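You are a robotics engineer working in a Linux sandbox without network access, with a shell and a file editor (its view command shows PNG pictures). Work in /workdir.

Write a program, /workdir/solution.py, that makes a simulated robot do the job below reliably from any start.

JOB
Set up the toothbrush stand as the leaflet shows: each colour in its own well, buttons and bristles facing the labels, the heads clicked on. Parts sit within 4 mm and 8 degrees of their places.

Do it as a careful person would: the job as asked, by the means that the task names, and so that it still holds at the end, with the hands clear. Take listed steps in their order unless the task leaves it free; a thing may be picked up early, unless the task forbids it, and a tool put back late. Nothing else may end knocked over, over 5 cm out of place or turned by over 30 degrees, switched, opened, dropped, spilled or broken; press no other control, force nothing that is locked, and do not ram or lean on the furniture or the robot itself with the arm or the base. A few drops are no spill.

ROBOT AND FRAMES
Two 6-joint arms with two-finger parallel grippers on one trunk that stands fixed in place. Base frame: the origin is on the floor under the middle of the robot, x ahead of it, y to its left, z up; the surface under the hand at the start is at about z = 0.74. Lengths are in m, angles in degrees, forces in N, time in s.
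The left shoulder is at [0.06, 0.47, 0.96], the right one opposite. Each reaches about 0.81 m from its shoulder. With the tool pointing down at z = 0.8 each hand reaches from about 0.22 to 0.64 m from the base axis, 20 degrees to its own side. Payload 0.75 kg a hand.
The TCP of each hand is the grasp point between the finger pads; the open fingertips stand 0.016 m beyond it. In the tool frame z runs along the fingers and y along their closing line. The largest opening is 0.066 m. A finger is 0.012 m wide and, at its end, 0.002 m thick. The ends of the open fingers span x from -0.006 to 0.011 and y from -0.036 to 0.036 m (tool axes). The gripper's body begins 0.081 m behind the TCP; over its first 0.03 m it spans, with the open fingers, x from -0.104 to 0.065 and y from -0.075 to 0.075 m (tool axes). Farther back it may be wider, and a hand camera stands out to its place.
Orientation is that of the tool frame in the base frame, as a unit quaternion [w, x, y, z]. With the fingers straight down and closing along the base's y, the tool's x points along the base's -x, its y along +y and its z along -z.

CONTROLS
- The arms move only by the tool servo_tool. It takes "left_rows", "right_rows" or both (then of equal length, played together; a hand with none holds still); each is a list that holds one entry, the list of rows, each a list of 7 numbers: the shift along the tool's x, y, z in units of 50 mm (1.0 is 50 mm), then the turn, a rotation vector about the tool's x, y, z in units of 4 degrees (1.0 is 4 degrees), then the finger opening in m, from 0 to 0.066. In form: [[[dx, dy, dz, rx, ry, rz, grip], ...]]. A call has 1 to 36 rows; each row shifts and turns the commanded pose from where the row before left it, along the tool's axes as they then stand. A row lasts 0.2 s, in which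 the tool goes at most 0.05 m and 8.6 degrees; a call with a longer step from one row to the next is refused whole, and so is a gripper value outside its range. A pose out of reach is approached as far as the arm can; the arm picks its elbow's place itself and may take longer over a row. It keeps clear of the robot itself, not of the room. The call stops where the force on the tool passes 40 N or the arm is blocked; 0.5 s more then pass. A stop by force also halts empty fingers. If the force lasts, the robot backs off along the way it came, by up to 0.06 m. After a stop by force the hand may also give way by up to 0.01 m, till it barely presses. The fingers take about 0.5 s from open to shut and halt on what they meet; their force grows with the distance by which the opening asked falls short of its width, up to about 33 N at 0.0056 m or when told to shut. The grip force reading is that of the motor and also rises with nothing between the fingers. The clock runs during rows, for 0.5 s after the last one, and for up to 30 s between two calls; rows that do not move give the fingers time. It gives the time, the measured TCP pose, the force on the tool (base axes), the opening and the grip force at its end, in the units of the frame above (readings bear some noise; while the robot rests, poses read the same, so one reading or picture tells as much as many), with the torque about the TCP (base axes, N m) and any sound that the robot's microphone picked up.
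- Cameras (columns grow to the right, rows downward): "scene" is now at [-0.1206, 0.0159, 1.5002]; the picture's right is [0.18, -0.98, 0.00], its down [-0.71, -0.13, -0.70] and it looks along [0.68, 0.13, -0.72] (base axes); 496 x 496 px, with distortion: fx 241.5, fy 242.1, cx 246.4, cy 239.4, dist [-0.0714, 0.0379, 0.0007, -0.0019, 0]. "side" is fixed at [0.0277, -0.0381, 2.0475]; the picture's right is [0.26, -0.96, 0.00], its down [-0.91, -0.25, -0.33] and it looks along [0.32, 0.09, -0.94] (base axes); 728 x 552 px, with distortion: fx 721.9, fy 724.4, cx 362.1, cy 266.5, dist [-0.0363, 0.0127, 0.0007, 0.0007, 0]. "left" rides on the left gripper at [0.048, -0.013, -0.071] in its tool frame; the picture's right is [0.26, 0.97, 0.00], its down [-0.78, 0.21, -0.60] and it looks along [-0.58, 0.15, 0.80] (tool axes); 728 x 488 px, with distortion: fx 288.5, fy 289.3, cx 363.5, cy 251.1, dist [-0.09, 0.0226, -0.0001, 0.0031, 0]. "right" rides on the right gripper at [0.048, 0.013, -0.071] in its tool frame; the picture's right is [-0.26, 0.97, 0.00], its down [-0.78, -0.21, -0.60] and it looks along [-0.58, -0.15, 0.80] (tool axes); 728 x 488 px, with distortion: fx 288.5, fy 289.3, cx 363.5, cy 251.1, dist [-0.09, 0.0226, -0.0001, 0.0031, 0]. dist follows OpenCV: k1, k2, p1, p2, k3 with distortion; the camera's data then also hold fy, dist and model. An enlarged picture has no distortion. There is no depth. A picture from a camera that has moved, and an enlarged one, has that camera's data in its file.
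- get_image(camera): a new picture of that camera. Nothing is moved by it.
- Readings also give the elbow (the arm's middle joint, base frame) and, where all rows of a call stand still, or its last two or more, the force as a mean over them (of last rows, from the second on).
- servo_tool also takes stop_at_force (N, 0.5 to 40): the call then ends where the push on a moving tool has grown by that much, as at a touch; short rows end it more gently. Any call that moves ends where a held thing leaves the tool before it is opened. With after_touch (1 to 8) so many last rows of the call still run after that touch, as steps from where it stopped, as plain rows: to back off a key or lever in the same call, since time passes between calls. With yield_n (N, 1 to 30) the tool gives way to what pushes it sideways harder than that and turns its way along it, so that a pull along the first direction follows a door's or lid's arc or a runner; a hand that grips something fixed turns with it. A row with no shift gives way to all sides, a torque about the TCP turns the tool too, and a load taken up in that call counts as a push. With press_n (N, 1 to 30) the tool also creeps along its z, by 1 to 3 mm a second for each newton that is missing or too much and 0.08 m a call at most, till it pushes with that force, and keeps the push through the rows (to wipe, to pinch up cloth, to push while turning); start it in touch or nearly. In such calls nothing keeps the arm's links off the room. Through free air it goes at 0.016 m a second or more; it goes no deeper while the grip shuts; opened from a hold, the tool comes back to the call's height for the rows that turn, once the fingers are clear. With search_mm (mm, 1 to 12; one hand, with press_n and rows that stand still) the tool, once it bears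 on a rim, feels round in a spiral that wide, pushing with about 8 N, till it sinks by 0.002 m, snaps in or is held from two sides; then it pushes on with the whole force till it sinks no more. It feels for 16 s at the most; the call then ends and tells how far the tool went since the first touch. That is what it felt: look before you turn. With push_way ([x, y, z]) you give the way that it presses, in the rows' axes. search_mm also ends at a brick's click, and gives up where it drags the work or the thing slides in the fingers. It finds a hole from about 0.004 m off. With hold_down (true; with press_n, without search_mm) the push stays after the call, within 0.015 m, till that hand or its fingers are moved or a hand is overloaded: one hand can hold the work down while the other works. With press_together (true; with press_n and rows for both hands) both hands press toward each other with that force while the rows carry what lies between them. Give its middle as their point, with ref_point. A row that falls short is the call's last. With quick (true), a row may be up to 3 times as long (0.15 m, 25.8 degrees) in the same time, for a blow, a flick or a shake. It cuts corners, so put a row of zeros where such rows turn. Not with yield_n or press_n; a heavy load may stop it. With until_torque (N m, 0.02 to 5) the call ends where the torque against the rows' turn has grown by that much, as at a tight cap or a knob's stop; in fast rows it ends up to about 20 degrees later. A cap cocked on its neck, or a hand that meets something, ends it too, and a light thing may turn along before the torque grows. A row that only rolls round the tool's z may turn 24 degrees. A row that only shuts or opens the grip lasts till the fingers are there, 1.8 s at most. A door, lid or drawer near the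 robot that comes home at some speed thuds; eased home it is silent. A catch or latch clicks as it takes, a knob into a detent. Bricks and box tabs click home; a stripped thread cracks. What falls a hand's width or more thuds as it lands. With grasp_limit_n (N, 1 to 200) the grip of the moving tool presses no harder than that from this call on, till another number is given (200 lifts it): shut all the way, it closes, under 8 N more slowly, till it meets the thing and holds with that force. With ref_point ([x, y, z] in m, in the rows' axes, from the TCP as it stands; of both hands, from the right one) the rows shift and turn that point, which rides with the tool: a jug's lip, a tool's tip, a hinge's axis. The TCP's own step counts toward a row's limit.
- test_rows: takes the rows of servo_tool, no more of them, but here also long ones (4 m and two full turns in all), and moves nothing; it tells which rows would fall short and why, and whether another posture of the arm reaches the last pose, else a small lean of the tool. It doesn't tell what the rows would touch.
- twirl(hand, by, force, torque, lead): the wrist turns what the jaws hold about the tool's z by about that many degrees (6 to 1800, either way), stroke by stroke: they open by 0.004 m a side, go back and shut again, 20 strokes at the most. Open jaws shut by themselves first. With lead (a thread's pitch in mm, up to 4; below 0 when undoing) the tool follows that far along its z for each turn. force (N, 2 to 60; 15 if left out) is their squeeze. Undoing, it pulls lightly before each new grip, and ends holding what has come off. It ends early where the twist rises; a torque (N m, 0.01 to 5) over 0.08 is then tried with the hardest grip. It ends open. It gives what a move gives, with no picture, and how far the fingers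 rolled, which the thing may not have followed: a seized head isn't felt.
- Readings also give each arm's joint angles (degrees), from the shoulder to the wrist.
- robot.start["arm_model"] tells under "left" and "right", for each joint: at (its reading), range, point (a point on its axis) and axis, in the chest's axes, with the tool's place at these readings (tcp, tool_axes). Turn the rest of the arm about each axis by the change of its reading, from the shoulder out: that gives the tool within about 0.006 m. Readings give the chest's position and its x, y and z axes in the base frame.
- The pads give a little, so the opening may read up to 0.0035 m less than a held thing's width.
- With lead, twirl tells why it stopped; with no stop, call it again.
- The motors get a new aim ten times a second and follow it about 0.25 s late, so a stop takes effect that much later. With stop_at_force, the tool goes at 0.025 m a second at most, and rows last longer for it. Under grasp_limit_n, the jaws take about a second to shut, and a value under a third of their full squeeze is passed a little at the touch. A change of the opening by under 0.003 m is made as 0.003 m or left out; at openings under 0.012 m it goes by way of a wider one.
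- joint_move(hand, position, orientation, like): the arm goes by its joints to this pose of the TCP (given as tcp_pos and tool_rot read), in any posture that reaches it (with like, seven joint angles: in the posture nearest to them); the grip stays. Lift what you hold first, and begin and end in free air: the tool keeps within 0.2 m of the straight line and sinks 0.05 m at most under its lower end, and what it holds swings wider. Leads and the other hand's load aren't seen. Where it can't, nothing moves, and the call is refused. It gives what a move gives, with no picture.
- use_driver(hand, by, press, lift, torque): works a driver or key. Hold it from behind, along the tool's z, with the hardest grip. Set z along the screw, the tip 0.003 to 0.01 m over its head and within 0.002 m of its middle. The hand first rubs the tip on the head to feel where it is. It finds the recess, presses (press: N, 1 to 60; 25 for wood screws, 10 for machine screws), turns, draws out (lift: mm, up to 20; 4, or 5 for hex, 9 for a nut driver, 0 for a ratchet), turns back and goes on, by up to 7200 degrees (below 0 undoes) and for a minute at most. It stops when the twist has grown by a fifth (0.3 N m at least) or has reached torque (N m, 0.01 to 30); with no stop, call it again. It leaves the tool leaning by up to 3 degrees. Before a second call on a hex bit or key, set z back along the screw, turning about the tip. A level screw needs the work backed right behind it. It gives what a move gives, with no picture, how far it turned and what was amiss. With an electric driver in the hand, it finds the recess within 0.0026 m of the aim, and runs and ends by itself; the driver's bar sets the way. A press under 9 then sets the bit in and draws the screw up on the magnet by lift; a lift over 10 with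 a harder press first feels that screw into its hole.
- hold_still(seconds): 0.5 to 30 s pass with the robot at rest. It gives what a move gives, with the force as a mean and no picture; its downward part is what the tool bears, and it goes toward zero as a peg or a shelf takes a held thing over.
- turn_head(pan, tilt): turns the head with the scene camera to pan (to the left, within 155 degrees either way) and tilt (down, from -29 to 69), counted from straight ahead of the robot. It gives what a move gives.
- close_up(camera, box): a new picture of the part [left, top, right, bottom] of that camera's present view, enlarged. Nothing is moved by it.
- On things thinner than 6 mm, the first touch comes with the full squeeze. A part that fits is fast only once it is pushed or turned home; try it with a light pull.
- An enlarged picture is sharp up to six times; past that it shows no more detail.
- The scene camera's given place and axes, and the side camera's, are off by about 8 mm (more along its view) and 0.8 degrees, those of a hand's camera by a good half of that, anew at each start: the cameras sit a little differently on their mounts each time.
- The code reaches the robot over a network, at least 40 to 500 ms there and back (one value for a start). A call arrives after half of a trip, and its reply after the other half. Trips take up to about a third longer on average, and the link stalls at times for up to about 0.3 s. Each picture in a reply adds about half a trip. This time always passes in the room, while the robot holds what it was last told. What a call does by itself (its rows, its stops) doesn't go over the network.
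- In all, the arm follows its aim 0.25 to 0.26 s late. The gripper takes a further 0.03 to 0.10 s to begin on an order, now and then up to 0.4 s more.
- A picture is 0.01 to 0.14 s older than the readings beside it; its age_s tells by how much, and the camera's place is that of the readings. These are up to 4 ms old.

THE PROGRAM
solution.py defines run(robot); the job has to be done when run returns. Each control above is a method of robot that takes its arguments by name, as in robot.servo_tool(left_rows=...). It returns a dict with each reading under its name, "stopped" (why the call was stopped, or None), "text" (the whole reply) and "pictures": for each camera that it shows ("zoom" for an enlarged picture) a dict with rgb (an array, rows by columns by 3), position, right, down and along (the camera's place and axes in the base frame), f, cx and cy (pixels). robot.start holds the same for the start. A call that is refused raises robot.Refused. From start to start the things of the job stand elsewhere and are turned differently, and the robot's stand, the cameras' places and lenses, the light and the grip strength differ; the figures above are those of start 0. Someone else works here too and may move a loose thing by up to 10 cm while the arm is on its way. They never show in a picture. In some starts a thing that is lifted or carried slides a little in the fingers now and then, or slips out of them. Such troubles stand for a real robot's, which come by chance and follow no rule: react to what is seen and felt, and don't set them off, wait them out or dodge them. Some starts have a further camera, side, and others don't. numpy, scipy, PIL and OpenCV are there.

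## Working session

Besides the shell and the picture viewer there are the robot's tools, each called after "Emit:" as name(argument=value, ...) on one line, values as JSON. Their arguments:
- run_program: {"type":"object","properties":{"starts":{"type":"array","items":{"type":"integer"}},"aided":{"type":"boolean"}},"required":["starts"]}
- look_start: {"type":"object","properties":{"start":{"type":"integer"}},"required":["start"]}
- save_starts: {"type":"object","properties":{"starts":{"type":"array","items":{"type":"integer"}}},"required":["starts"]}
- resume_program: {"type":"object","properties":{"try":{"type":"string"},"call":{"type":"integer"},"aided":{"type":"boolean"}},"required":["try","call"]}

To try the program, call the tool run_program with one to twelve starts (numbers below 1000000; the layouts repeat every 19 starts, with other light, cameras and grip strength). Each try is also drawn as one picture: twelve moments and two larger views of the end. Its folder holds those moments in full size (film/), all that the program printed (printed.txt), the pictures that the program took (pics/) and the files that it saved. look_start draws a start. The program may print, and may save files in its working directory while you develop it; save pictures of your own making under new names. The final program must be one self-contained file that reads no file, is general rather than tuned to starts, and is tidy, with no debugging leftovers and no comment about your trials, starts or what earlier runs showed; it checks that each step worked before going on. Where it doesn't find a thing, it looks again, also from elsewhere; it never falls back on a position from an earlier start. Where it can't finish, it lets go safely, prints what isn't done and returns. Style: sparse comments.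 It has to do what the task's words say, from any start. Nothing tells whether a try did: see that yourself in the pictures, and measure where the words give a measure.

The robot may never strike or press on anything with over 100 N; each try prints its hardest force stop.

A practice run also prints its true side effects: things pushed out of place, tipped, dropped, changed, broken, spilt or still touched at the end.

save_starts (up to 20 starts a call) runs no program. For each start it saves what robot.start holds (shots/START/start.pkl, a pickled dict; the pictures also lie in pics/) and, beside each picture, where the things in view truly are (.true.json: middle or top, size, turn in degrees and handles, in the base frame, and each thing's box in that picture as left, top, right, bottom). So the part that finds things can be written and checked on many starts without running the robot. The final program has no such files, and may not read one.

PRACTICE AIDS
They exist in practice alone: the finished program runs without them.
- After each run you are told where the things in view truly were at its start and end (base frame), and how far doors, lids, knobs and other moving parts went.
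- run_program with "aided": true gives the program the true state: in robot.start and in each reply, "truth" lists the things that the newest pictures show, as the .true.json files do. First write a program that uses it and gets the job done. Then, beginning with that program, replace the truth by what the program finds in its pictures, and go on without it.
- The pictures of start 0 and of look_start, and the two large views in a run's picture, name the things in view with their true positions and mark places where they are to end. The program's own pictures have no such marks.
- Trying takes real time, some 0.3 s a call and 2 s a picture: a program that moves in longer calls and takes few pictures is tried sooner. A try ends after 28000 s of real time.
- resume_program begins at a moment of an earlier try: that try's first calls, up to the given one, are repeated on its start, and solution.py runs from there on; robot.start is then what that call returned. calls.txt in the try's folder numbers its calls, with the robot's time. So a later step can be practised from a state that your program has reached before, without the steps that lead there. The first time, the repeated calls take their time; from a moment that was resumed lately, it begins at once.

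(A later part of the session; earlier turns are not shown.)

```bash
cd /workdir; cat src/a_geometry.py src/b_shapes.py
```

```text
"""Sets up the toothbrush stand in the leaflet's order: timer, handles, rings, heads, hoods.

One Kalman filter holds the arms' joint offsets, the cameras' mounts and the pose of every thing.
It is fed by fitting the things' outlines to the edges in the pictures. Grips and paths are planned
against that model, and each step is checked by sight before the next one begins.
"""
import itertools

import cv2
import numpy as np
from scipy.ndimage import maximum_filter
from scipy.sparse.csgraph import dijkstra
from scipy.spatial.transform import Rotation

MM = 0.001
TABLE = 0.74
X, Y, Z = np.eye(3)


class Setback(Exception):
    """A step did not work out."""


class Lost(Setback):
    """A thing is not where it was thought to be."""

    def __init__(self, thing):
        super().__init__(f"the {thing.name} is not where it was")
        self.thing = thing


# ---------------------------------------------------------------- geometry

def norm(v):
    return np.linalg.norm(v, axis=-1)


def unit(v):
    v = np.asarray(v, float)
    return v / np.maximum(norm(v), 1e-12)[..., None]


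def wrap(degrees):
    return (degrees + 180) % 360 - 180


def turn(axis, degrees):
    angle = np.radians(degrees)
    i, j = (axis + 1) % 3, (axis + 2) % 3
    T = np.zeros(np.shape(angle) + (4, 4))
    T[..., axis, axis] = T[..., 3, 3] = 1
    T[..., i, i] = T[..., j, j] = np.cos(angle)
    T[..., j, i], T[..., i, j] = np.sin(angle), -np.sin(angle)
    return T


def shift(x=0.0, y=0.0, z=0.0):
    offset = np.stack(np.broadcast_arrays(x, y, z), -1)
    T = np.broadcast_to(np.eye(4), offset.shape[:-1] + (4, 4)).copy()
    T[..., :3, 3] = offset
    return T


def frame(rotation, position):
    T = shift(*position)
    T[:3, :3] = rotation
    return T


def inv(T):
    out = T.copy()
    out[..., :3, :3] = np.swapaxes(T[..., :3, :3], -1, -2)
    out[..., :3, 3] = -(out[..., :3, :3] @ T[..., :3, 3:])[..., 0]
    return out


def apply(T, points):
    points = np.asarray(points, float)
    offset = T[..., :3, 3] if points.ndim == 1 else T[..., None, :3, 3]
    return points @ np.swapaxes(T[..., :3, :3], -1, -2) + offset


def exp(step):
    return frame(Rotation.from_rotvec(step[3:]).as_matrix(), step[:3])


def log(T):
    return np.r_[T[:3, 3], Rotation.from_matrix(T[:3, :3]).as_rotvec()]


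def adjoint(T):
    R = T[:3, :3]
    return np.block([[R, np.cross(T[:3, 3], R.T).T], [np.zeros((3, 3)), R]])


def heading(v):
    return np.degrees(np.arctan2(v[..., 1], v[..., 0]))


def yaw(T):
    return heading(T[..., :3, 0])


def lean(T):
    return np.degrees(np.arccos(np.clip(T[..., 2, 2], -1, 1)))


def spread(mm, degrees):
    """Covariance of a pose from the standard deviations of its shifts and turns."""
    return np.diag(np.r_[np.ones(3) * mm * MM, np.radians(np.ones(3) * degrees)] ** 2)


# ---------------------------------------------------------------- the arm's build

UPPER_ARM = np.array([0.06, 0.0, 0.3])
FOREARM = 0.3
HAND = 0.1997
JOINT_AXES = (2, 1, 1, 2, 1, 2)
JOINT_LOW = np.array([-110, -70, 24, -160, 11, -168])
JOINT_HIGH = np.array([110, 66, 160, 160, 120, 168])
WIDEST = 0.066


def forward(q):
    """Frames of the six joints and of the tool, from the shoulder."""
    steps = (None, None, shift(*UPPER_ARM), shift(z=FOREARM), None, None)
    T, frames = np.eye(4), []
    for i, (axis, step) in enumerate(zip(JOINT_AXES, steps)):
        T = (T if step is None else T @ step) @ turn(axis, q[..., i])
        frames.append(T)
    return frames + [T @ shift(z=HAND)]


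def inverse(T):
    """Joint angles for a tool pose; the elbow comes out straight where it is out of reach."""
    wrist = T[..., :3, 3] - HAND * T[..., :3, 2]
    upper, crook = norm(UPPER_ARM), np.arctan2(UPPER_ARM[0], UPPER_ARM[2])
    bend = np.arccos(np.clip((norm(wrist) ** 2 - upper ** 2 - FOREARM ** 2) / (2 * upper * FOREARM), -1, 1))
    rise = np.arctan2(norm(wrist[..., :2]), wrist[..., 2])
    rise = rise - np.arctan2(FOREARM * np.sin(bend), upper + FOREARM * np.cos(bend))
    waist, shoulder, elbow = heading(wrist), np.degrees(rise - crook), np.degrees(bend + crook)
    M = inv(turn(2, waist) @ turn(1, shoulder + elbow)) @ T
    twist = np.degrees(np.arctan2(M[..., 2, 1], -M[..., 2, 0]))
    return np.stack([waist, shoulder, elbow, heading(M[..., :3, 2]), lean(M), twist], -1)


def twists(frames):
    """Each joint's motion per radian, as columns (velocity at the origin, turn)."""
    axes = np.array([T[:3, axis] for T, axis in zip(frames, JOINT_AXES)])
    return np.c_[np.cross([T[:3, 3] for T in frames[:6]], axes), axes].T


def finger_balls():
    """Balls (x, y, z, radius in mm) that fill the finger on the +y side of a shut gripper."""
    balls = []
    for back in (1, 4, 8, 13, 19, 26, 35, 46, 59):
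        radius = 0.9 + 0.17 * back
        low, high = -3 - 0.4 * back + radius, 9 + (0.2 if back < 50 else 0.3) * back - radius
        balls += [(x, 0.107 * back + radius, 16 - back, radius) for x in np.linspace(low, high, 3 + (back < 20))]
    return balls + [(x, 24, z, 18) for x in (-10, 8) for z in (-62, -80)]


FINGER = np.array(finger_balls()) * MM
PALM = np.array([(x, y, -94, 14) for x in (-20, 0, 20) for y in range(-63, 64, 21)]
                + [(-10, 0, -120, 36), (0, 0, -160, 38), (0, 0, -200, 38),
                   (-55, 0, -125, 24), (-88, 0, -112, 33)]) * MM
LENS_BALLS = np.array([(53, -14, -80, 17), (32, -8, -86, 9)]) * MM
FOREARM_BALLS = np.array([(0, 0, z, 36) for z in range(0, 280, 45)]) * MM
UPPER_ARM_BALLS = np.array([(0, 0, z, 48) for z in range(0, 301, 60)]) * MM


# ---------------------------------------------------------------- shapes
# Sizes are in mm, with the origin in the middle of a thing's foot and its front towards -y.
# An outline has a row for each edge point: place, tangent, outward direction, paint, gain.

def tint(*rgb):
    return unit(np.array(rgb) - np.mean(rgb))


PAINT = {"pink": tint(165, 80, 120), "blue": tint(30, 85, 160), "green": tint(35, 125, 50),
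         "orange": tint(150, 75, 20), "wood": tint(180, 140, 85), "clear": tint(95, 108, 114),
         "light": unit([1, 1, 1]), "dark": -unit([1, 1, 1]), "plain": np.zeros(3)}
COLOURS = ("pink", "blue", "green")
WELLS = (-78, -26, 26, 78)
WELL_Y, WELL_FLOOR, STAND_TOP = 4, 6, 26
LABEL_HALF, LABEL_FRONT, LABEL_BACK, LABEL_Z = 19.88, -33.45, -20.55, 26.5
PEGS, BLOCK_TOP = (-45, 0, 45), 10
SHOULDER, SHAFT_TIP, HEAD_SEAT = 150, 182, 159
HEAD_TRAVEL = 14 * MM
LEAFLET_SLOPE = turn(0, -28)


def edge_rows(points, tangent, outward, paint, gain=1.0):
    rows = np.empty((len(points), 13))
    for k, column in enumerate((points, tangent, outward, PAINT[paint])):
        rows[:, 3 * k:3 * k + 3] = column
    rows[:, 12] = gain
    return rows


def line(a, b, outward, paint, step=5.0, gain=1.0):
    a, b = np.array(a, float), np.array(b, float)
    count = max(1, round(norm(b - a) / step))
    return edge_rows(a + (b - a) * (np.arange(count)[:, None] + 0.5) / count, b - a, outward, paint, gain)


def rectangle(x0, x1, y0, y1, z, paint, step=5.0):
    return np.vstack([line((x0, y, z), (x1, y, z), way * Y, paint, step) for y, way in ((y0, -1), (y1, 1))]
                     + [line((x, y0, z), (x, y1, z), way * X, paint, step) for x, way in ((x0, -1), (x1, 1))])


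def moved(T, rows):
    rows = rows.copy()
    rows[:, :9] = (rows[:, :9].reshape(-1, 3) @ T[:3, :3].T).reshape(-1, 9)
    rows[:, :3] += T[:3, 3]
    return rows


def spokes(angles):
    return np.c_[np.cos(angles), np.sin(angles), np.zeros(len(angles))]


def lathe(eye, profile, step=3.0, gain=1.0):
    """Silhouette and paint borders of a body turned about z; profile: (radius, z, paint up to the next)."""
    corners = np.array([p[:2] for p in profile], float)
    along = unit(np.diff(corners, axis=0))
    normals = along[:, ::-1] * [1, -1]
    distance, towards = max(norm(eye[:2]), 1e-6), np.arctan2(eye[1], eye[0])
    angles = np.radians(np.arange(7.5, 360, 15))
    out = spokes(towards + angles)
    facing = (normals[:, :1] * (distance * np.cos(angles) - corners[:-1, :1])
              + normals[:, 1:] * (eye[2] - corners[:-1, 1:]))
    rows = [np.empty((0, 13))]
    for i, (r, z, paint) in enumerate(profile[:-1]):
        if paint is None:
            continue
        (r2, z2), (nr, nz) = corners[i + 1], normals[i]
        cosine = (r - nz * (eye[2] - z) / nr) / distance if nr > 1e-6 else 2
        if abs(cosine) < 1 and abs(z2 - z) > 2:
            for side in spokes(towards + np.arccos(cosine) * np.array([-1, 1])):
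                rows.append(line(side * r + Z * z, side * r2 + Z * z2, side * nr + Z * nz, paint, step, gain))
        before = profile[i - 1][2] if i else None
        if before is None:
            continue
        points, tangent = out * r + Z * z, np.cross(Z, out)
        if along[i - 1] @ normals[i] > 0.1:
            rim = (facing[i - 1] * facing[i] < 0) & (np.arange(len(out)) % (1 + (r < 7)) == 0)
            blend = normals[i - 1] * abs(facing[i])[:, None] + normals[i] * abs(facing[i - 1])[:, None]
            rows.append(edge_rows(points, tangent, out * blend[:, :1] + Z * blend[:, 1:], paint, gain)[rim])
        elif before != paint:
            seen = np.minimum(facing[i - 1], facing[i]) > 0.25 * distance
            way, colour = (1, before) if paint == "plain" else (-1, paint)
            rows.append(edge_rows(points, tangent, way * Z, colour, gain)[seen])
    return np.vstack(rows)


def slab(eye, half_x, half_y, bottom, top, corner, fillet, paint, step):
    """Silhouette of a flat box with rounded edges, along its straight stretches."""
    rows = []
    for out, half, length in ((X, half_x, half_y), (-X, half_x, half_y), (Y, half_y, half_x), (-Y, half_y, half_x)):
        along = np.cross(Z, out)
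        near = eye @ out > half
        centre = out * (half - fillet) + Z * (bottom + fillet if near else top - fillet)
        normal = unit(np.cross(along, eye - centre))
        normal *= np.sign(normal @ (out + (-Z if near else Z)))
        middle, reach = centre + normal * fillet, along * (length - corner)
        rows.append(line(middle - reach, middle + reach, normal, paint, step))
    return np.vstack(rows)


def stand_outline(eye, _):
    rows = [slab(eye, 112, 40, 2.9, STAND_TOP, 13, 0.5, "light", 8)]
    for x in WELLS:
        rows.append(rectangle(x - LABEL_HALF, x + LABEL_HALF, LABEL_FRONT, LABEL_BACK, LABEL_Z, "dark", 5.5))
        out = spokes(np.arctan2(eye[1] - WELL_Y, eye[0] - x) + np.radians(np.linspace(-65, 65, 9)))
        radius = 13.35 if x == WELLS[3] else 15.1
        rows.append(edge_rows(out * radius + [x, WELL_Y, STAND_TOP], np.cross(Z, out), out, "dark"))
    return np.vstack(rows)


def block_outline(eye, _):
    return slab(eye, 70, 22, 0, BLOCK_TOP, 4, 1, "wood", 5)


def leaflet_outline(eye, _):
    board = rectangle(-210, 210, 0, 297, 0, "light", 20)
    return moved(shift(y=-96) @ LEAFLET_SLOPE @ turn(0, 90), board)


def handle_outline(eye, colour):
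    rows = [lathe(eye, [(0, 0, "plain"), (13, 0, "plain"), (14, 1, "plain"), (14.05, 29.1, colour), (13.3, 71, colour),
                        (14.05, 119.1, "plain"), (14, 149.2, "plain"), (13.4, 149.8, "plain"), (6, 149.8, "plain"),
                        (6, 156, None), (2.5, 158, "plain"), (2.5, 178.5, "plain"), (1.25, 182, "plain"),
                        (0, 182, None)], 3.5)]
    for side in (-1, 1):
        if unit((eye - [4.7 * side, -14, 0])[:2]) @ unit([0.35 * side, -1]) > 0.45:
            rows += [line((4.73 * side, -13.55, 94), (4.73 * side, -13.55, 111), -side * X, colour, 2.5),
                     line((0.65 * side, -14.8, 99), (0.65 * side, -14.8, 105), side * X, "dark", 2),
                     line((2.57 * side, -14.1, 125), (2.57 * side, -14.1, 137), side * X, "dark", 4)]
    return np.vstack(rows)


def timer_outline(eye, _):
    return lathe(eye, [(0, 0, "orange"), (12.05, 0, "orange"), (12.05, 22, "orange"), (11.8, 22, "plain"),
                       (11.8, 72, "orange"), (12.05, 72, "orange"), (12.05, 81.2, "orange"), (11.3, 82, "orange"),
                       (0, 82, None)], 2.5)


def ring_outline(eye, colour):
    return lathe(eye, [(6.45, 0, colour), (11.47, 0.1, colour), (11.47, 8.3, colour), (10.9, 8.85, colour),
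                       (7.75, 8.85, "plain"), (6.45, 7.55, "plain"), (6.45, 0, None)], 2.0)


def head_outline(eye, _):
    stem = lathe(eye, [(0, 0, "plain"), (7.05, 0, "plain"), (7.05, 22.9, "plain"), (4, 34.3, "plain"),
                       (3.2, 57, None)], 2.0)
    T = shift(z=65.2) @ turn(0, 90)
    disc = lathe(apply(inv(T), eye), [(0, -3.1, "plain"), (5.25, -3.1, "plain"), (6.5, -1.85, "plain"),
                                      (6.5, 2.5, "plain"), (5.2, 2.5, "blue"), (5.2, 9, "blue"), (0, 9, None)], 2.0)
    return np.vstack([stem, moved(T, disc)])


def hood_outline(eye, _):
    return lathe(eye, [(0, 0, "plain"), (14.12, 0, "plain"), (14.08, 87.2, "plain"), (11.55, 90.2, "plain"),
                       (0, 90.2, None)], 3.0, gain=3.0)


def finger_outline(opening):
    rows = []
    for side in (-1, 1):
        tip, heel = np.array([8.06, side * opening / 2, 15.35]), np.array([-1.6, side * (opening / 2 - 0.2), 14.9])
        outer = tip + side * 1.76 * Y
        rows += [line(tip, heel, Z, "dark", 1.2),
                 line(heel, heel + 30 * np.array([-0.374, side * 0.107, -1]), -X - side * Y, "dark", 1.2),
                 line(outer, outer + 25 * np.array([0.197, side * 0.448, -1]), Z + side * Y, "dark", 1.2)]
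    return np.vstack(rows)


def prism(half_x, half_y, corner, low, high, T=np.eye(4)):
    """An upright solid with a rounded rectangle for its section."""
    T = T @ shift(z=(low + high) / 2)
    T[:3, 3] *= MM
    return T, np.array([half_x - corner, half_y - corner, (high - low) / 2, corner]) * MM


def rod(radius, low, high):
    return prism(radius, radius, radius, low, high)


OUTLINES = {"stand": stand_outline, "block": block_outline, "leaflet": leaflet_outline, "handle": handle_outline,
            "timer": timer_outline, "ring": ring_outline, "head": head_outline, "hood": hood_outline}
SOLIDS = {
    "stand": [prism(112, 40, 12, 0, STAND_TOP)],
    "block": [prism(70, 22, 1, 0, BLOCK_TOP)] + [prism(2.5, 2.5, 2.5, 10, 20, shift(x=x)) for x in PEGS],
    "leaflet": [prism(210, 20, 1, 0, 297, shift(y=-96) @ LEAFLET_SLOPE @ shift(y=20))],
    "handle": [rod(13.7, 0, SHOULDER), rod(6, SHOULDER, 158), rod(2.5, 158, SHAFT_TIP)],
    "timer": [rod(12, 0, 82)],
    "ring": [rod(11.5, 0, 9)],
    "head": [rod(7, 0, 23), rod(3.5, 23, 59), prism(5.6, 5.6, 5.6, -3, 9, shift(z=65.2) @ turn(0, 90))],
    "hood": [rod(14, 0, 90)],
}
HEIGHT = {"stand": 26, "block": 10, "leaflet": 265, "handle": 182, "timer": 82, "ring": 9, "head": 72, "hood": 90}
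RADIUS = {"handle": 14, "timer": 12, "ring": 11.5, "head": 7, "hood": 14}
```

```bash
cd /workdir; cat src/c_belief.py src/d_vision.py
```

```text
# ---------------------------------------------------------------- the filter

class Belief:
    """Kalman filter over the small errors of many six-fold unknowns."""

    SIZE = 6 * 32

    def __init__(self):
        self.P = np.zeros((self.SIZE, self.SIZE))
        self.members = []

    def enrol(self, member):
        self.members.append(member)
        return slice(6 * len(self.members) - 6, 6 * len(self.members))

    def fade(self, slot, keep, noise):
        self.P[slot] *= keep
        self.P[:, slot] *= keep
        self.P[slot, slot] += noise

    def relate(self, viewer, node):
        """The node's pose as the viewer has it, and how that hangs on the unknowns."""
        (A, JA), (B, JB) = viewer.locate(), node.locate()
        return inv(A) @ B, adjoint(inv(B)) @ (JB - JA)

    def correct(self, H, weight, pull):
        PH = self.P @ H.T
        gain = PH @ np.linalg.inv(np.eye(6) + weight @ H @ PH)
        step = gain @ pull
        self.P -= gain @ weight @ PH.T
        self.P = (self.P + self.P.T) / 2
        for member in self.members:
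            member.nudge(step[member.slot])


class Offsets:
    """How far six joints truly stand from their readings, in degrees."""

    def __init__(self, belief, degrees):
        self.belief, self.slot = belief, belief.enrol(self)
        self.value, self.cov = np.zeros(6), np.diag(np.radians(degrees) ** 2)
        self.fade(0)

    def fade(self, keep):
        self.value *= keep
        self.belief.fade(self.slot, keep, (1 - keep ** 2) * self.cov)

    def nudge(self, step):
        self.value += np.degrees(step)


class Node:
    """A frame with an uncertain pose on its parent (or in the room)."""

    def __init__(self, belief, parent=None, T=np.eye(4), cov=0):
        self.belief, self.slot = belief, belief.enrol(self)
        self.put(parent, T, cov)

    def put(self, parent, T, cov):
        self.parent, self.T = parent, T
        self.belief.fade(self.slot, 0, cov)

    def loosen(self, cov):
        self.belief.fade(self.slot, 1, cov)

    def nudge(self, step):
        self.T = self.T @ exp(step)

    @property
    def pose(self):
        return self.T if self.parent is None else self.parent.pose @ self.T

    def locate(self):
        T, J = (np.eye(4), np.zeros((6, Belief.SIZE))) if self.parent is None else self.parent.locate()
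        T = T @ self.T
        J[:, self.slot] += adjoint(T)
        return T, J


LIFT = 25 * MM


class Thing(Node):
    def __init__(self, belief, kind, colour=None):
        super().__init__(belief)
        self.kind, self.colour = kind, colour
        self.name = f"{colour} {kind}" if colour else kind
        self.height = HEIGHT[kind] * MM
        self.known, self.slack, self.lift = False, 0, LIFT

    def rest(self, parent, T, cov, slack, lift=LIFT):
        """Notes where it now is, how far it might stray from there, and how high it has to go to come free."""
        self.put(parent, T, cov)
        self.known, self.slack, self.lift = True, slack, lift

    def outline(self, eye):
        rows = OUTLINES[self.kind](eye / MM, self.colour)
        rows[:, :3] *= MM
        return rows

    def solids(self, pose=None):
        pose = self.pose if pose is None else pose
        return [(pose @ T, size) for T, size in SOLIDS[self.kind]]

    def corners(self):
        signs = np.array(list(itertools.product((-1, 1), repeat=3)))
        return np.vstack([apply(T, signs * (size[:3] + [size[3], size[3], 0])) for T, size in self.solids()])

    def balls(self):
        """Balls along a part's axis, in its own frame."""
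        radius = RADIUS[self.kind] * MM
        if self.kind == "ring":
            return np.c_[spokes(np.arange(8) * np.pi / 4) * 6.5 * MM + Z * 4.5 * MM, np.full(8, 4.5 * MM)]
        z = np.linspace(0.7 * radius, self.height - 0.7 * radius, round(self.height / radius))
        return np.c_[0 * z, 0 * z, z, np.full(len(z), radius)]


def distance(points, solids, reach):
    """Signed distance of each point from the nearest solid, as far as `reach`."""
    flat = points.reshape(-1, 3)
    x, y, z = np.ascontiguousarray(flat.T, np.float32)
    nearest = np.full(len(flat), reach)
    for T, size in solids:
        half = abs(T[:3, :3]) @ (size[:3] + [size[3], size[3], 0]) + reach
        low, high = (T[:3, 3] - half).astype(np.float32), (T[:3, 3] + half).astype(np.float32)
        close = np.flatnonzero((z < high[2]) & (x > low[0]) & (x < high[0]) & (y > low[1]) & (y < high[1]))
        if len(close):
            p = abs((flat[close] - T[:3, 3]) @ T[:3, :3]) - size[:3]
            across = np.hypot(np.maximum(p[:, 0], 0), np.maximum(p[:, 1], 0)) - size[3]
            across += np.minimum(np.maximum(p[:, 0], p[:, 1]), 0)
            outside = np.hypot(np.maximum(across, 0), np.maximum(p[:, 2], 0))
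            nearest[close] = np.minimum(nearest[close], outside + np.minimum(np.maximum(across, p[:, 2]), 0))
    return nearest.reshape(points.shape[:-1])


def clearance(balls, solids):
    """The least gap between each set of balls and the solids."""
    return (distance(balls[..., :3], solids, 0.08) - balls[..., 3]).min(-1)


def in_sight(eye, points, solids, balls):
    """Which points the eye sees past the solids and balls."""
    length = norm(eye - points)
    rays = (eye - points) / length[:, None]
    steps = np.r_[1.5, 3, 5, 8, 12, np.arange(17, 320, 8)] * MM
    samples = points[:, None] + rays[:, None] * np.minimum(steps, length[:, None])[..., None]
    seen = distance(samples, solids, MM).min(1) > -0.7 * MM
    offset = balls[:, :3] - points[:, None]
    reach = np.clip((offset * rays[:, None]).sum(-1), 0, length[:, None])
    return seen & (norm(offset - reach[..., None] * rays[:, None]) > balls[:, 3] + MM).all(1)


# ---------------------------------------------------------------- vision

EDGE_CONTRAST = 12.0
RANDOM = np.random.default_rng(0)


def told_pose(data):
    u, _, v = np.linalg.svd(np.c_[data["right"], data["down"], data["along"]])
    return frame(u @ v, data["position"])


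class Camera(Node):
    def __init__(self, belief, name, data, parent, T, cov):
        super().__init__(belief, parent, T, cov)
        self.name = name
        self.lens = np.array([[data["f"], 0, data["cx"]], [0, data["f"], data["cy"]], [0, 0, 1]])
        self.size = np.array(data["rgb"].shape[1::-1], float)
        rgb = data["rgb"].reshape(-1, 3).astype(float)
        rgb = rgb[(rgb.min(1) > 45) & (rgb.max(1) < 240)]
        self.balance = 1 / np.median(rgb / rgb.mean(1, keepdims=True), axis=0)

    def box(self, points, pad=0.012):
        """The part of the view that holds these points of the room."""
        p = apply(inv(self.pose), points)
        p[:, 2] = np.maximum(p[:, 2], 0.03)
        xy = p[:, :2] / p[:, 2:]
        xy /= (1 + 0.12 * np.minimum(norm(xy), 1.5) ** 2)[:, None] ** 0.6
        uv, margin = xy * self.lens[0, 0] + self.lens[:2, 2], pad * self.lens[0, 0] / p[:, 2:]
        low, high = np.clip((uv - margin).min(0), 0, self.size), np.clip((uv + margin).max(0), 0, self.size)
        half = self.size / 2 * np.clip(((high - low) / self.size).max(), 1 / 6, 0.99)
        middle = np.clip((low + high) / 2, half + 1, self.size - half - 1)
        return [int(round(v)) for v in (*(middle - half), *(middle + half))]


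class Picture:
    """An enlarged picture, which has no distortion."""

    def __init__(self, camera, data):
        self.camera, self.f, self.centre = camera, data["f"], np.array([data["cx"], data["cy"]])
        self.image = cv2.GaussianBlur((data["rgb"] * camera.balance).astype(np.float32), (0, 0), 0.8)
        self.size = np.array(self.image.shape[1::-1])
        self.levels = {}

    def pixels(self, points):
        return points[..., :2] / np.maximum(points[..., 2:], 0.01) * self.f + self.centre

    def holds(self, uv):
        return ((uv > 3) & (uv < self.size - 4)).all(-1)

    def colours(self, uv):
        grid = uv.reshape(len(uv), -1, 2).astype(np.float32)
        found = cv2.remap(self.image, grid, None, cv2.INTER_LINEAR, borderMode=cv2.BORDER_REPLICATE)
        return found.reshape(uv.shape[:-1] + (3,))

    def normals(self, T, rows):
        """Pixels of an outline at pose T before the camera, its outward normals, and the pixels' derivatives."""
        p = apply(T, rows[:, :3])
        lens = np.zeros((len(p), 2, 3))
        lens[:, 0, 0] = lens[:, 1, 1] = 1
        lens[:, :, 2] = -p[:, :2] / p[:, 2:]
        lens = (lens * self.f / p[:, 2:, None]) @ T[:3, :3]
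        normal = unit((lens @ rows[:, 3:6, None])[..., 0])[:, ::-1] * [1, -1]
        normal *= np.sign(((lens @ rows[:, 6:9, None])[..., 0] * normal).sum(1))[:, None]
        return self.pixels(p), normal, np.concatenate([lens, np.cross(rows[:, None, :3], lens)], -1)

    def evidence(self, uv, normal, rows, blur):
        """How well, from 0 to 1, the picture shows each edge at these pixels, when blurred by so many pixels."""
        level = int(np.clip(round(np.log2(max(blur, 1))), 0, 4))
        if level not in self.levels:
            image = self.image
            for _ in range(level):
                image = cv2.pyrDown(image)
            image = cv2.GaussianBlur(image, (0, 0), 0.7)
            self.levels[level] = np.stack([cv2.Sobel(image, -1, 1 - k, k, scale=0.3) for k in (0, 1)], 2)
        slopes = self.levels[level]
        at = np.clip(np.round(uv / 2 ** level).astype(int), 0, np.array(slopes.shape[1::-1]) - 1)
        slope = slopes[at[..., 1], at[..., 0]]
        n = normal.astype(np.float32)[..., None]
        across = slope[..., 0, :] * n[:, 0] + slope[..., 1, :] * n[:, 1]
        along = slope[..., 0, :] * n[:, 1] - slope[..., 1, :] * n[:, 0]
        strength = np.maximum(response(across, rows) - np.maximum(response(along, rows), response(-along, rows)), 0)
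        return strength / (strength + 0.6) * self.holds(uv)


def response(slope, rows):
    """Strength of an outward colour slope as the edge of each row's paint."""
    paint = rows[:, 9:12].astype(np.float32)
    painted = np.maximum(-np.einsum("...ij,ij->...i", slope, paint), 0)
    plain = np.sqrt(np.einsum("...j,...j->...", slope, slope))
    return np.where(paint.any(1), painted, plain) * (rows[:, 12] / EDGE_CONTRAST).astype(np.float32)


class Fit:
    """Fits an outline to a picture, from the pose T before the camera and its covariance."""

    def __init__(self, picture, outline, T, cov):
        self.picture, self.outline, self.expected, self.T = picture, outline, T, T
        self.cov = cov + spread(0.02, 0.005)
        self.prior = np.linalg.inv(self.cov)
        self.quality = self.count = self.surprise = 0
        self.rows = outline(T)
        if len(self.rows) >= 10:
            self.search()
            self.rows = outline(self.T)
        if len(self.rows) >= 10:
            self.refine()
            self.refine()

    def search(self):
        cov = self.cov
        for _ in range(7):
            rows = self.rows[::1 + len(self.rows) // 130]
            uv, normal, J = self.picture.normals(self.T, rows)
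            across = (normal[:, None] @ J)[:, 0]
            scatter = np.sqrt(np.percentile(((across @ cov) * across).sum(1), 70))
            if scatter < 0.8:
                break
            steps = RANDOM.standard_normal((1200, 6)) @ np.linalg.cholesky(cov).T
            steps[0] = 0
            total = steps + log(inv(self.expected) @ self.T)
            shown = self.picture.evidence(uv + np.moveaxis(J @ steps.T, 2, 0), normal, rows, scatter / 3)
            score = 60 * shown.mean(1) - 0.5 * ((total @ self.prior) * total).sum(1)
            best = steps[np.argsort(-score)[:25]]
            self.T = self.T @ exp(best[np.argmin(norm((best[:5] - np.median(best[:5], 0)) @ across.T))])
            cov = 0.8 * np.cov(best.T) + 0.08 * cov

    def refine(self):
        rows, reach = self.rows, 6
        uv, normal, J = self.picture.normals(self.T, rows)
        J = (normal[:, None] @ J)[:, 0]
        tangent, steps = normal[:, ::-1] * [1, -1], np.arange(-reach - 1, reach + 2)
        grid = (uv[:, None, None] + normal[:, None, None] * steps[:, None, None]
                + tangent[:, None, None] * np.array([-2.4, -1.2, 0, 1.2, 2.4])[:, None])
        profile = self.picture.colours(grid).mean(2)
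        strength = response(np.swapaxes(profile[:, 2:] - profile[:, :-2], 0, 1), rows).T
        left, middle, right = strength[:, :-2], strength[:, 1:-1], strength[:, 2:]
        peak = (middle >= left) & (middle > right) & (middle > 0.35)
        place = steps[2:-2] + 0.5 * (left - right) / np.minimum(left - 2 * middle + right, -1e-6)
        merit = peak * middle / (middle + 1)
        start, step, each = log(inv(self.expected) @ self.T), np.zeros(6), np.arange(len(rows))
        for width in (2.5, 1.6, 1.0, 0.7, 0.7):
            likely = merit / (1 + ((place - (J @ step)[:, None]) / width) ** 2) ** 2
            chosen = likely.argmax(1)
            found, trust = place[each, chosen], likely[each, chosen] / 0.5 ** 2
            weight = J.T @ (J * trust[:, None])
            step = np.linalg.solve(weight + self.prior, J.T @ (trust * found) - self.prior @ start)
        self.miss = np.where(peak[each, chosen], found - J @ step, np.inf)
        self.count = int((abs(self.miss) < 1.2).sum())
        self.quality = self.count / len(rows)
        self.weight, self.pull = weight, J.T @ (trust * found) + weight @ start
        self.T = self.T @ exp(step)
        self.surprise = (start + step) @ self.prior @ (start + step)

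    def merit(self):
        return self.quality - self.surprise / 300

    def tell(self, belief, H):
        """Passes the fit on to the filter, allowing for errors that all its edges share."""
        middle = self.rows[:, :3].mean(0)
        ray = apply(inv(self.T), np.zeros(3)) - middle
        size = np.sqrt(((self.rows[:, :3] - middle) ** 2).sum(1).mean())
        blur = np.hypot(0.08 * MM, 0.25 * norm(ray) / self.picture.f)
        shared = spread(blur / MM, np.degrees(1.5 * blur / size))
        shared[:3, :3] += np.outer(ray, ray) * (blur / size) ** 2
        A = adjoint(shift(*middle))
        damp = np.linalg.inv(np.eye(6) + self.weight @ A @ shared @ A.T)
        belief.correct(H, damp @ self.weight, damp @ self.pull)
```

```bash
cd /workdir; cat src/e_arm.py src/f_cell.py
```

```text
# ---------------------------------------------------------------- the arms

# The command has to lead a joint by its sag plus its friction; both grow with the torque that it bears.
SAG = np.array([0, -0.21, -0.105, -0.75, -0.35, 0])
FRICTION = np.array([0.12, 0.52, 0.28, 0.13, 0.19, 0.13])
LOAD_FRICTION = np.array([0, 0.09, 0, 0, 0, 0])
STIFFNESS = np.array([43, 265, 227, 78, 37, 10.4])
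MASSES = ((1, 0.2, 0.8), (2, 0.18, 0.73), (4, 0.1, 0.7))


class Arm:
    def __init__(self, cell, side):
        self.cell, self.side, self.sign = cell, side, 1 if side == "left" else -1
        belief, start = cell.belief, cell.robot.start
        self.mount = shift(0.06, self.sign * 0.47, 0.96)
        self.base = Node(belief, None, self.mount, spread(1.0, 0.05))
        self.offsets = Offsets(belief, [2.2, 0.5, 0.5, 2.2, 2.2, 2.2])
        self.drift = Offsets(belief, [0.08] * 6)
        self.tool = Node(belief, self, cov=spread(0.4, 0.2))

        along = unit([-0.5768, self.sign * 0.1533, 0.8023])
        down = unit(np.cross(along, [self.sign * 0.2564, 0.9666, 0]))
        self.lens = frame(np.c_[np.cross(down, along), down, along], [0.048, -self.sign * 0.0127, -0.071])
        data = start["pictures"][side]
        self.camera = Camera(belief, side, data, self.tool, self.lens, spread(np.array([3, 3, 5]), 0.4))
        self.lens_bias = (told_pose(data) @ inv(self.lens))[:3, 3] - start[side + "_tcp_pos"]

        self.q = self.part = None
        self.read(start)
        self.aim, self.opening = self.q, WIDEST
        self.way, self.learnt = np.zeros(6, int), np.zeros((3, 6))
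        self.home = inverse(inv(self.mount) @ shift(0.40, self.sign * 0.55, 1.12) @ slant(self.sign * 14, 45))

    def read(self, reply):
        w, *xyz = reply[self.side + "_tool_rot"]
        self.width = reply[self.side + "_gripper_width"]
        self.note(frame(Rotation.from_quat([*xyz, w]).as_matrix(), reply[self.side + "_tcp_pos"]))

    def read_picture(self, data):
        self.note(shift(*-self.lens_bias) @ told_pose(data) @ inv(self.lens))

    def note(self, reading):
        q = inverse(inv(self.mount) @ reading)
        if self.q is not None:
            self.drift.fade(0.95 * np.exp(-norm(q - self.q) / 40))
        self.q = q

    def frames(self, q):
        return [self.base.T @ T for T in forward(q + self.offsets.value + self.drift.value)]

    @property
    def pose(self):
        return self.frames(self.q)[-1]

    def locate(self):
        frames, J = self.frames(self.q), self.base.locate()[1]
        J[:, self.offsets.slot] = J[:, self.drift.slot] = twists(frames)
        return frames[-1], J

    def tool_at(self, q):
        return self.frames(q)[-1] @ self.tool.T

    def solve(self, tool):
        """The joint readings at which the tool truly has this pose."""
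        return inverse(inv(self.base.T) @ tool @ inv(self.tool.T)) - self.offsets.value - self.drift.value

    def balls(self, q=None, opening=None, part=None, lens=True):
        """Balls that fill the arm at q, the fingers first, with the part that it carries."""
        frames = self.frames(self.q if q is None else q)
        tool = frames[-1] @ self.tool.T
        finger = FINGER + [0, (self.width if opening is None else opening) / 2, 0, 0]
        hand = [finger, finger * [1, -1, 1, 1], PALM] + [LENS_BALLS * [1, self.sign, 1, 1]] * lens
        groups = [(tool, np.vstack(hand)), (frames[2], FOREARM_BALLS), (frames[1], UPPER_ARM_BALLS)]
        if part is not None:
            groups.append((tool @ part.T, part.balls()))
        centres = np.concatenate([apply(T, balls[:, :3]) for T, balls in groups], -2)
        radii = np.concatenate([balls[:, 3:] for _, balls in groups])
        return np.concatenate([centres, np.broadcast_to(radii, centres.shape[:-1] + (1,))], -1)

    def lead(self, q):
        frames = forward(q)
        J, torque = twists(frames), np.zeros(6)
        for link, reach, mass in MASSES:
            centre = apply(frames[link], Z * reach)
            torque[:link + 1] += (J.T @ np.r_[-Z, np.cross(centre, -Z)])[:link + 1] * 9.81 * mass
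        return SAG * torque + self.way * (FRICTION + LOAD_FRICTION * abs(torque)) + self.learnt[self.way, range(6)]

    def steer(self, step, least=0.02):
        self.way = np.where(abs(step) > least, np.sign(step), self.way).astype(int)

    def learn(self, q):
        self.learnt[self.way, range(6)] += 0.45 * np.clip(q - self.q, -0.6, 0.6)
        self.learnt = np.clip(self.learnt, -1.2, 1.2)

    def send(self, aims, rest=1, **options):
        rows, T = [], forward(self.aim)[-1]
        for goal in forward(np.reshape(aims, (-1, 6)))[-1]:
            step, T = log(inv(T) @ goal), goal
            parts = int(max(norm(step[:3]) / 0.045, np.degrees(norm(step[3:])) / 8)) + 1
            for k in range(parts):
                ahead = Rotation.from_rotvec(-step[3:] * k / parts).apply(step[:3])
                rows.append([*(ahead / 0.05 / parts), *(np.degrees(step[3:]) / 4 / parts)])
        rows = [[float(v) for v in (*row, self.opening)] for row in rows + [[0] * 6] * rest]
        if len(aims):
            self.aim = aims[-1]
        for first in range(0, len(rows), 36):
            reply = self.cell.call("servo_tool", **{self.side + "_rows": [rows[first:first + 36]]}, **options)
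            if reply["stopped"]:
                self.aim = self.q
                return False
        return True

    def follow(self, path, pace=0.03, **options):
        """Goes through these joint readings, by at most `pace` metres a row and easing at both ends."""
        corners = np.array([self.q, *path])
        fine = np.vstack([np.linspace(a, b, int(abs(b - a).max()) + 1, endpoint=False)
                          for a, b in zip(corners, corners[1:])] + [corners[-1]])
        marks = apply(forward(fine)[-1], [[0, 0, 0], [0.2, 0, 0], [0, 0, -HAND], [0, 0, 0.1]])
        run = np.r_[0, np.cumsum(norm(np.diff(marks, axis=0)).max(1) + 1e-9)]
        stops = [min(0.001, run[-1] / 2)]
        while stops[-1] < run[-1]:
            stops.append(stops[-1] + min(pace, 0.004 + 0.45 * min(stops[-1], run[-1] - stops[-1])))
        stops = np.array(stops) * run[-1] / stops[-1]
        qs = np.array([np.interp(stops, run, joint) for joint in fine.T]).T
        aims = []
        for before, q, after in zip([self.q, *qs], qs, [*qs[1:], qs[-1]]):
            self.steer(after - q if len(aims) == 0 else q - before)
            aims.append(q + self.lead(q))
        return self.send(aims, **options)

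    def line(self, tool, pace=0.012, **options):
        """Takes the tool straight to this pose."""
        start = self.tool.pose
        step = log(inv(start) @ tool)
        count = int(norm(step[:3]) / 0.01) + 1
        path = self.solve(np.array([start @ exp(step * (k + 1) / count) for k in range(count)]))
        return self.follow(path, pace, **options)

    def jump(self, aim):
        """A short move by the joints, which also pins down the commanded pose."""
        T = self.mount @ forward(aim)[-1]
        *xyz, w = Rotation.from_matrix(T[:3, :3]).as_quat().tolist()
        like = np.insert(aim * [-self.sign, 1, 1, -self.sign, 1, -self.sign], 2, 0)
        try:
            reply = self.cell.call("joint_move", hand=self.side, position=T[:3, 3].tolist(), orientation=[w, *xyz],
                                   like=like.tolist())
            self.aim = self.q if reply["stopped"] else aim
        except self.cell.robot.Refused:
            self.send([aim])

    def arrive(self, q):
        self.jump(q + self.lead(q))
        self.learn(q)

    def glide(self, tool):
        """A short, straight move in free air."""
        if not self.line(tool):
            raise Setback(f"the {self.side} hand met something")
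        self.learn(self.solve(tool))

    def settle(self, tool, point, sideways, upwards=1.5 * MM):
        """Trims the pose in free air till `point` (in the tool's frame) is where it should be."""
        q = self.solve(tool)
        for _ in range(5):
            miss = apply(tool, point) - apply(self.tool.pose, point)
            if norm(miss[:2]) < sideways and abs(miss[2]) < upwards:
                return
            self.steer(q - self.q, np.array([0.06, 0.2, 0.2, 0.25, 0.25, 0.3]))
            self.send([q + self.lead(q)])
            self.learn(q)

    def push(self, tool, point, force, trim):
        """Winds the joints up so that, at this pose, `point` bears straight down with this force."""
        q = self.solve(tool)
        frames = self.frames(q)
        torque = twists(frames).T @ np.r_[-Z, np.cross(apply(tool, point), -Z)] * force
        return self.send([q + self.lead(q) + np.degrees(torque / STIFFNESS) + trim], rest=2)

    def grip(self, opening, **options):
        self.opening = float(np.clip(opening, 0, WIDEST))
        self.send([], rest=3, **options)


def slant(azimuth, tilt):
    """The tool pointing down, tilted outwards along the azimuth, with its camera beneath."""
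    return turn(2, azimuth) @ turn(1, 180 - np.asarray(tilt, float))


# ---------------------------------------------------------------- the cell: looking and travelling

WALL, CEILING = 0.80, 1.45


def reachable(q):
    return ((q > JOINT_LOW) & (q < JOINT_HIGH)).all(-1)


def strain(q):
    """Cost of a posture: a straight elbow or wrist moves less exactly."""
    return (np.maximum(48 - q[..., 2], 0) / 11) ** 2 + (np.maximum(26 - q[..., 4], 0) / 9) ** 2 + (q[..., 3] / 90) ** 2


def headroom(balls):
    x, _, z, radius = np.moveaxis(balls, -1, 0)
    return (np.minimum(np.minimum(z - TABLE, CEILING - z), WALL - x) - radius).min(-1)


class Cell:
    def __init__(self, robot):
        self.robot, self.belief = robot, Belief()
        self.clicked = False
        self.arms = [Arm(self, "left"), Arm(self, "right")]
        data = robot.start["pictures"]["scene"]
        self.camera = Camera(self.belief, "scene", data, None, told_pose(data), spread(np.array([7, 7, 12]), 0.7))
        self.stand, self.leaflet, self.block, self.timer = (Thing(self.belief, kind)
                                                            for kind in ("stand", "leaflet", "block", "timer"))
        self.handles, self.rings = ([Thing(self.belief, kind, c) for c in COLOURS] for kind in ("handle", "ring"))
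        self.heads, self.hoods = ([Thing(self.belief, kind) for _ in COLOURS] for kind in ("head", "hood"))
        self.parts = [*self.handles, self.timer, *self.heads, *self.rings, *self.hoods]
        self.things = [self.stand, self.leaflet, self.block, *self.parts]

    def call(self, control, **arguments):
        reply = getattr(self.robot, control)(**arguments)
        for arm in self.arms:
            arm.read(reply)
        self.clicked |= "click" in reply["text"]
        return reply

    def other(self, arm):
        return self.arms[arm is self.arms[0]]

    def solids(self, but=()):
        return [solid for thing in self.things if thing.known and thing not in but for solid in thing.solids()]

    def photo(self, camera, points):
        data = self.robot.close_up(camera=camera.name, box=camera.box(points))["pictures"]["zoom"]
        for arm in self.arms:
            if camera is arm.camera:
                arm.read_picture(data)
        return Picture(camera, data)

    def screens(self, camera, but=()):
        """The solids and balls that can hide something from this camera."""
        balls = np.vstack([arm.balls(lens=camera is not arm.camera) for arm in self.arms])
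        return self.solids([*self.hoods, self.leaflet, *but]), balls

    def fit(self, picture, thing, slack=0):
        T, H = self.belief.relate(picture.camera, thing)
        pose, screens = thing.pose, self.screens(picture.camera, [thing] * (thing.kind == "ring"))

        def outline(T):
            eye = inv(T)[:3, 3]
            rows = thing.outline(eye)
            points = apply(T, rows[:, :3])
            rows = rows[(points[:, 2] > 0.03) & picture.holds(picture.pixels(points))]
            return rows[in_sight(apply(pose, eye), apply(pose, rows[:, :3]), *screens)]

        return Fit(picture, outline, T, H @ self.belief.P @ H.T + slack), H

    def measure(self, picture, thing):
        """True where the picture shows the thing (which is then noted), False where not, None where it cannot."""
        fit, H = self.fit(picture, thing)
        if len(fit.rows) < 14:
            return None
        if fit.quality < 0.93 or fit.surprise > 20:
            loose = max((self.fit(picture, thing, thing.slack * share)[0] for share in (0.1, 1)), key=Fit.merit)
            if loose.merit() > fit.merit() + 0.08 and loose.count > 20 and loose.quality > 0.7:
                thing.loosen(loose.cov - fit.cov)
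                fit = loose
        if fit.quality < 0.6 or fit.surprise > 40:
            return False
        fit.tell(self.belief, H)
        return True

    def look(self, camera, things, points=None):
        """Measures the things in a new picture, and tells how it went for the last of them."""
        picture = self.photo(camera, things[-1].corners() if points is None else points)
        return [self.measure(picture, thing) for thing in things][-1]

    def calibrate_fingers(self, arm):
        rows = finger_outline(arm.width / MM)
        rows[:, :3] *= MM
        picture = self.photo(arm.camera, apply(arm.tool.pose, rows[:, :3]))
        T, H = self.belief.relate(arm.camera, arm.tool)
        fit = Fit(picture, lambda _: rows, T, H @ self.belief.P @ H.T)
        if fit.quality > 0.7:
            fit.tell(self.belief, H)
        return fit.quality > 0.7

    def room(self, arm, q, solids, opening=None):
        """The gap round the arm and its load at joints q."""
        balls = arm.balls(q, opening, arm.part)
        centres, radii = balls[..., :3], balls[..., 3]
        other = self.other(arm).balls(part=self.other(arm).part)
        other, some = other[other[:, 3] > 6 * MM][::2], np.s_[..., ::3, None]
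        apart = norm(centres[..., ::3, None, :] - other[:, :3]) - radii[some] - other[:, 3] - 0.035
        return np.minimum(np.minimum(clearance(balls, solids), apart.min((-1, -2))), headroom(balls))

    def route(self, arm, goal):
        """Joint waypoints to the goal that keep clear of everything and keep the load upright."""
        solids, ends = self.solids([arm.part]), np.array([arm.q, goal])
        tools = arm.tool_at(ends)
        gaps = np.maximum(self.room(arm, ends, solids), -4 * MM) - 1.5 * MM
        tipping = 180 if arm.part is None else 25 + lean(tools @ arm.part.T).max()

        def free(q):
            tool = arm.tool_at(q)
            needed = (gaps + 0.2 * norm(tool[:, None, :3, 3] - tools[:, :3, 3])).min(1)
            upright = arm.part is None or lean(tool @ arm.part.T) < tipping
            return (self.room(arm, q, solids) > np.minimum(needed, 0.02)) & upright

        def passable(a, b):
            between = np.linspace(a, b, int(abs(b - a) @ [1.4, 1.4, 1, 0.3, 0.5, 0.3] / 1.2) + 2)
            return free(between[len(between) // 7::4]).all() and free(between).all()

        if passable(*ends):
            return [goal]
        for count in (120, 300):
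            share = np.clip(RANDOM.uniform(-0.3, 1.3, (count, 1)), 0, 1)
            size = RANDOM.uniform(0.1, 1, (count, 1)) * count / 120
            vias = arm.tool_at(ends[0] + share * (ends[1] - ends[0]))
            vias[:, :3, 3] += size * RANDOM.normal([0, 0, 0.1], 0.05, (count, 3)) - vias[:, :3, 2] * size * 0.05
            vias = arm.solve(vias) + size * RANDOM.normal(0, 4, (count, 6))
            vias[:, 2] = np.maximum(vias[:, 2], 30)
            vias = vias[reachable(vias)]
            nodes = np.vstack([ends, vias[free(vias)]])
            cost = norm((nodes[:, None] - nodes) * [1, 1, 1, 0.4, 0.5, 0.3]) + 3
            passed = set()
            for _ in range(3 * count):
                before = dijkstra(cost, indices=1, return_predecessors=True)[1]
                chain = [0]
                while before[chain[-1]] >= 0:
                    chain.append(before[chain[-1]])
                if chain[-1] != 1:
                    break
                for a, b in zip(chain, chain[1:]):
                    if (a, b) not in passed and not passable(nodes[a], nodes[b]):
                        cost[a, b] = cost[b, a] = np.inf
                        break
                    passed.add((a, b))
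                else:
                    return nodes[chain[1:]]
        raise Setback(f"no way for the {arm.side} arm")

    def travel(self, arm, q):
        if abs(q - arm.q).max() > 1:
            if not arm.follow(self.route(arm, q)):
                raise Setback(f"the {arm.side} arm was stopped on its way")
            arm.arrive(q)

    def vantages(self, arm, points, across=None, but=(), near=0.2):
        """Postures from which the arm's camera sees these points, the best first."""
        middle = (points.min(0) + points.max(0)) / 2
        nearest = max(near, 2.4 * norm(points - middle).max())
        swing, tilt, away = (v.ravel() for v in np.meshgrid(np.arange(-75, 76, 15), np.arange(0, 61, 12),
                                                            nearest + np.array([0, 0.05, 0.11, 0.2, 0.3])))
        tools = slant(heading(middle - arm.mount[:3, 3]) + swing, tilt)
        aside = np.radians(22)
        tools[:, :3, 3] = middle - apply(tools @ arm.camera.T, np.array([0, -np.sin(aside), np.cos(aside)])
                                         * away[:, None, None])[:, 0]
        q = arm.solve(tools)
        eyes = (tools @ arm.camera.T)[:, :3, 3]
        cost = away / 0.12 + 0.3 * strain(q) + abs(q - arm.q).max(1) / 150
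        if across is not None:
            cost += 4 * abs(unit(eyes - middle) @ unit(across - middle)) ** 2
        good = np.flatnonzero(reachable(q))
        good = good[self.room(arm, q[good], self.solids([arm.part])) > 0.025]
        good = good[np.argsort(cost[good])][:80]
        solids, balls = self.solids([self.leaflet, *but]), self.other(arm).balls()
        for i in good:
            cost[i] += 8 * (1 - in_sight(eyes[i], points, solids, balls).mean())
        return q[good[np.argsort(cost[good])]]
```

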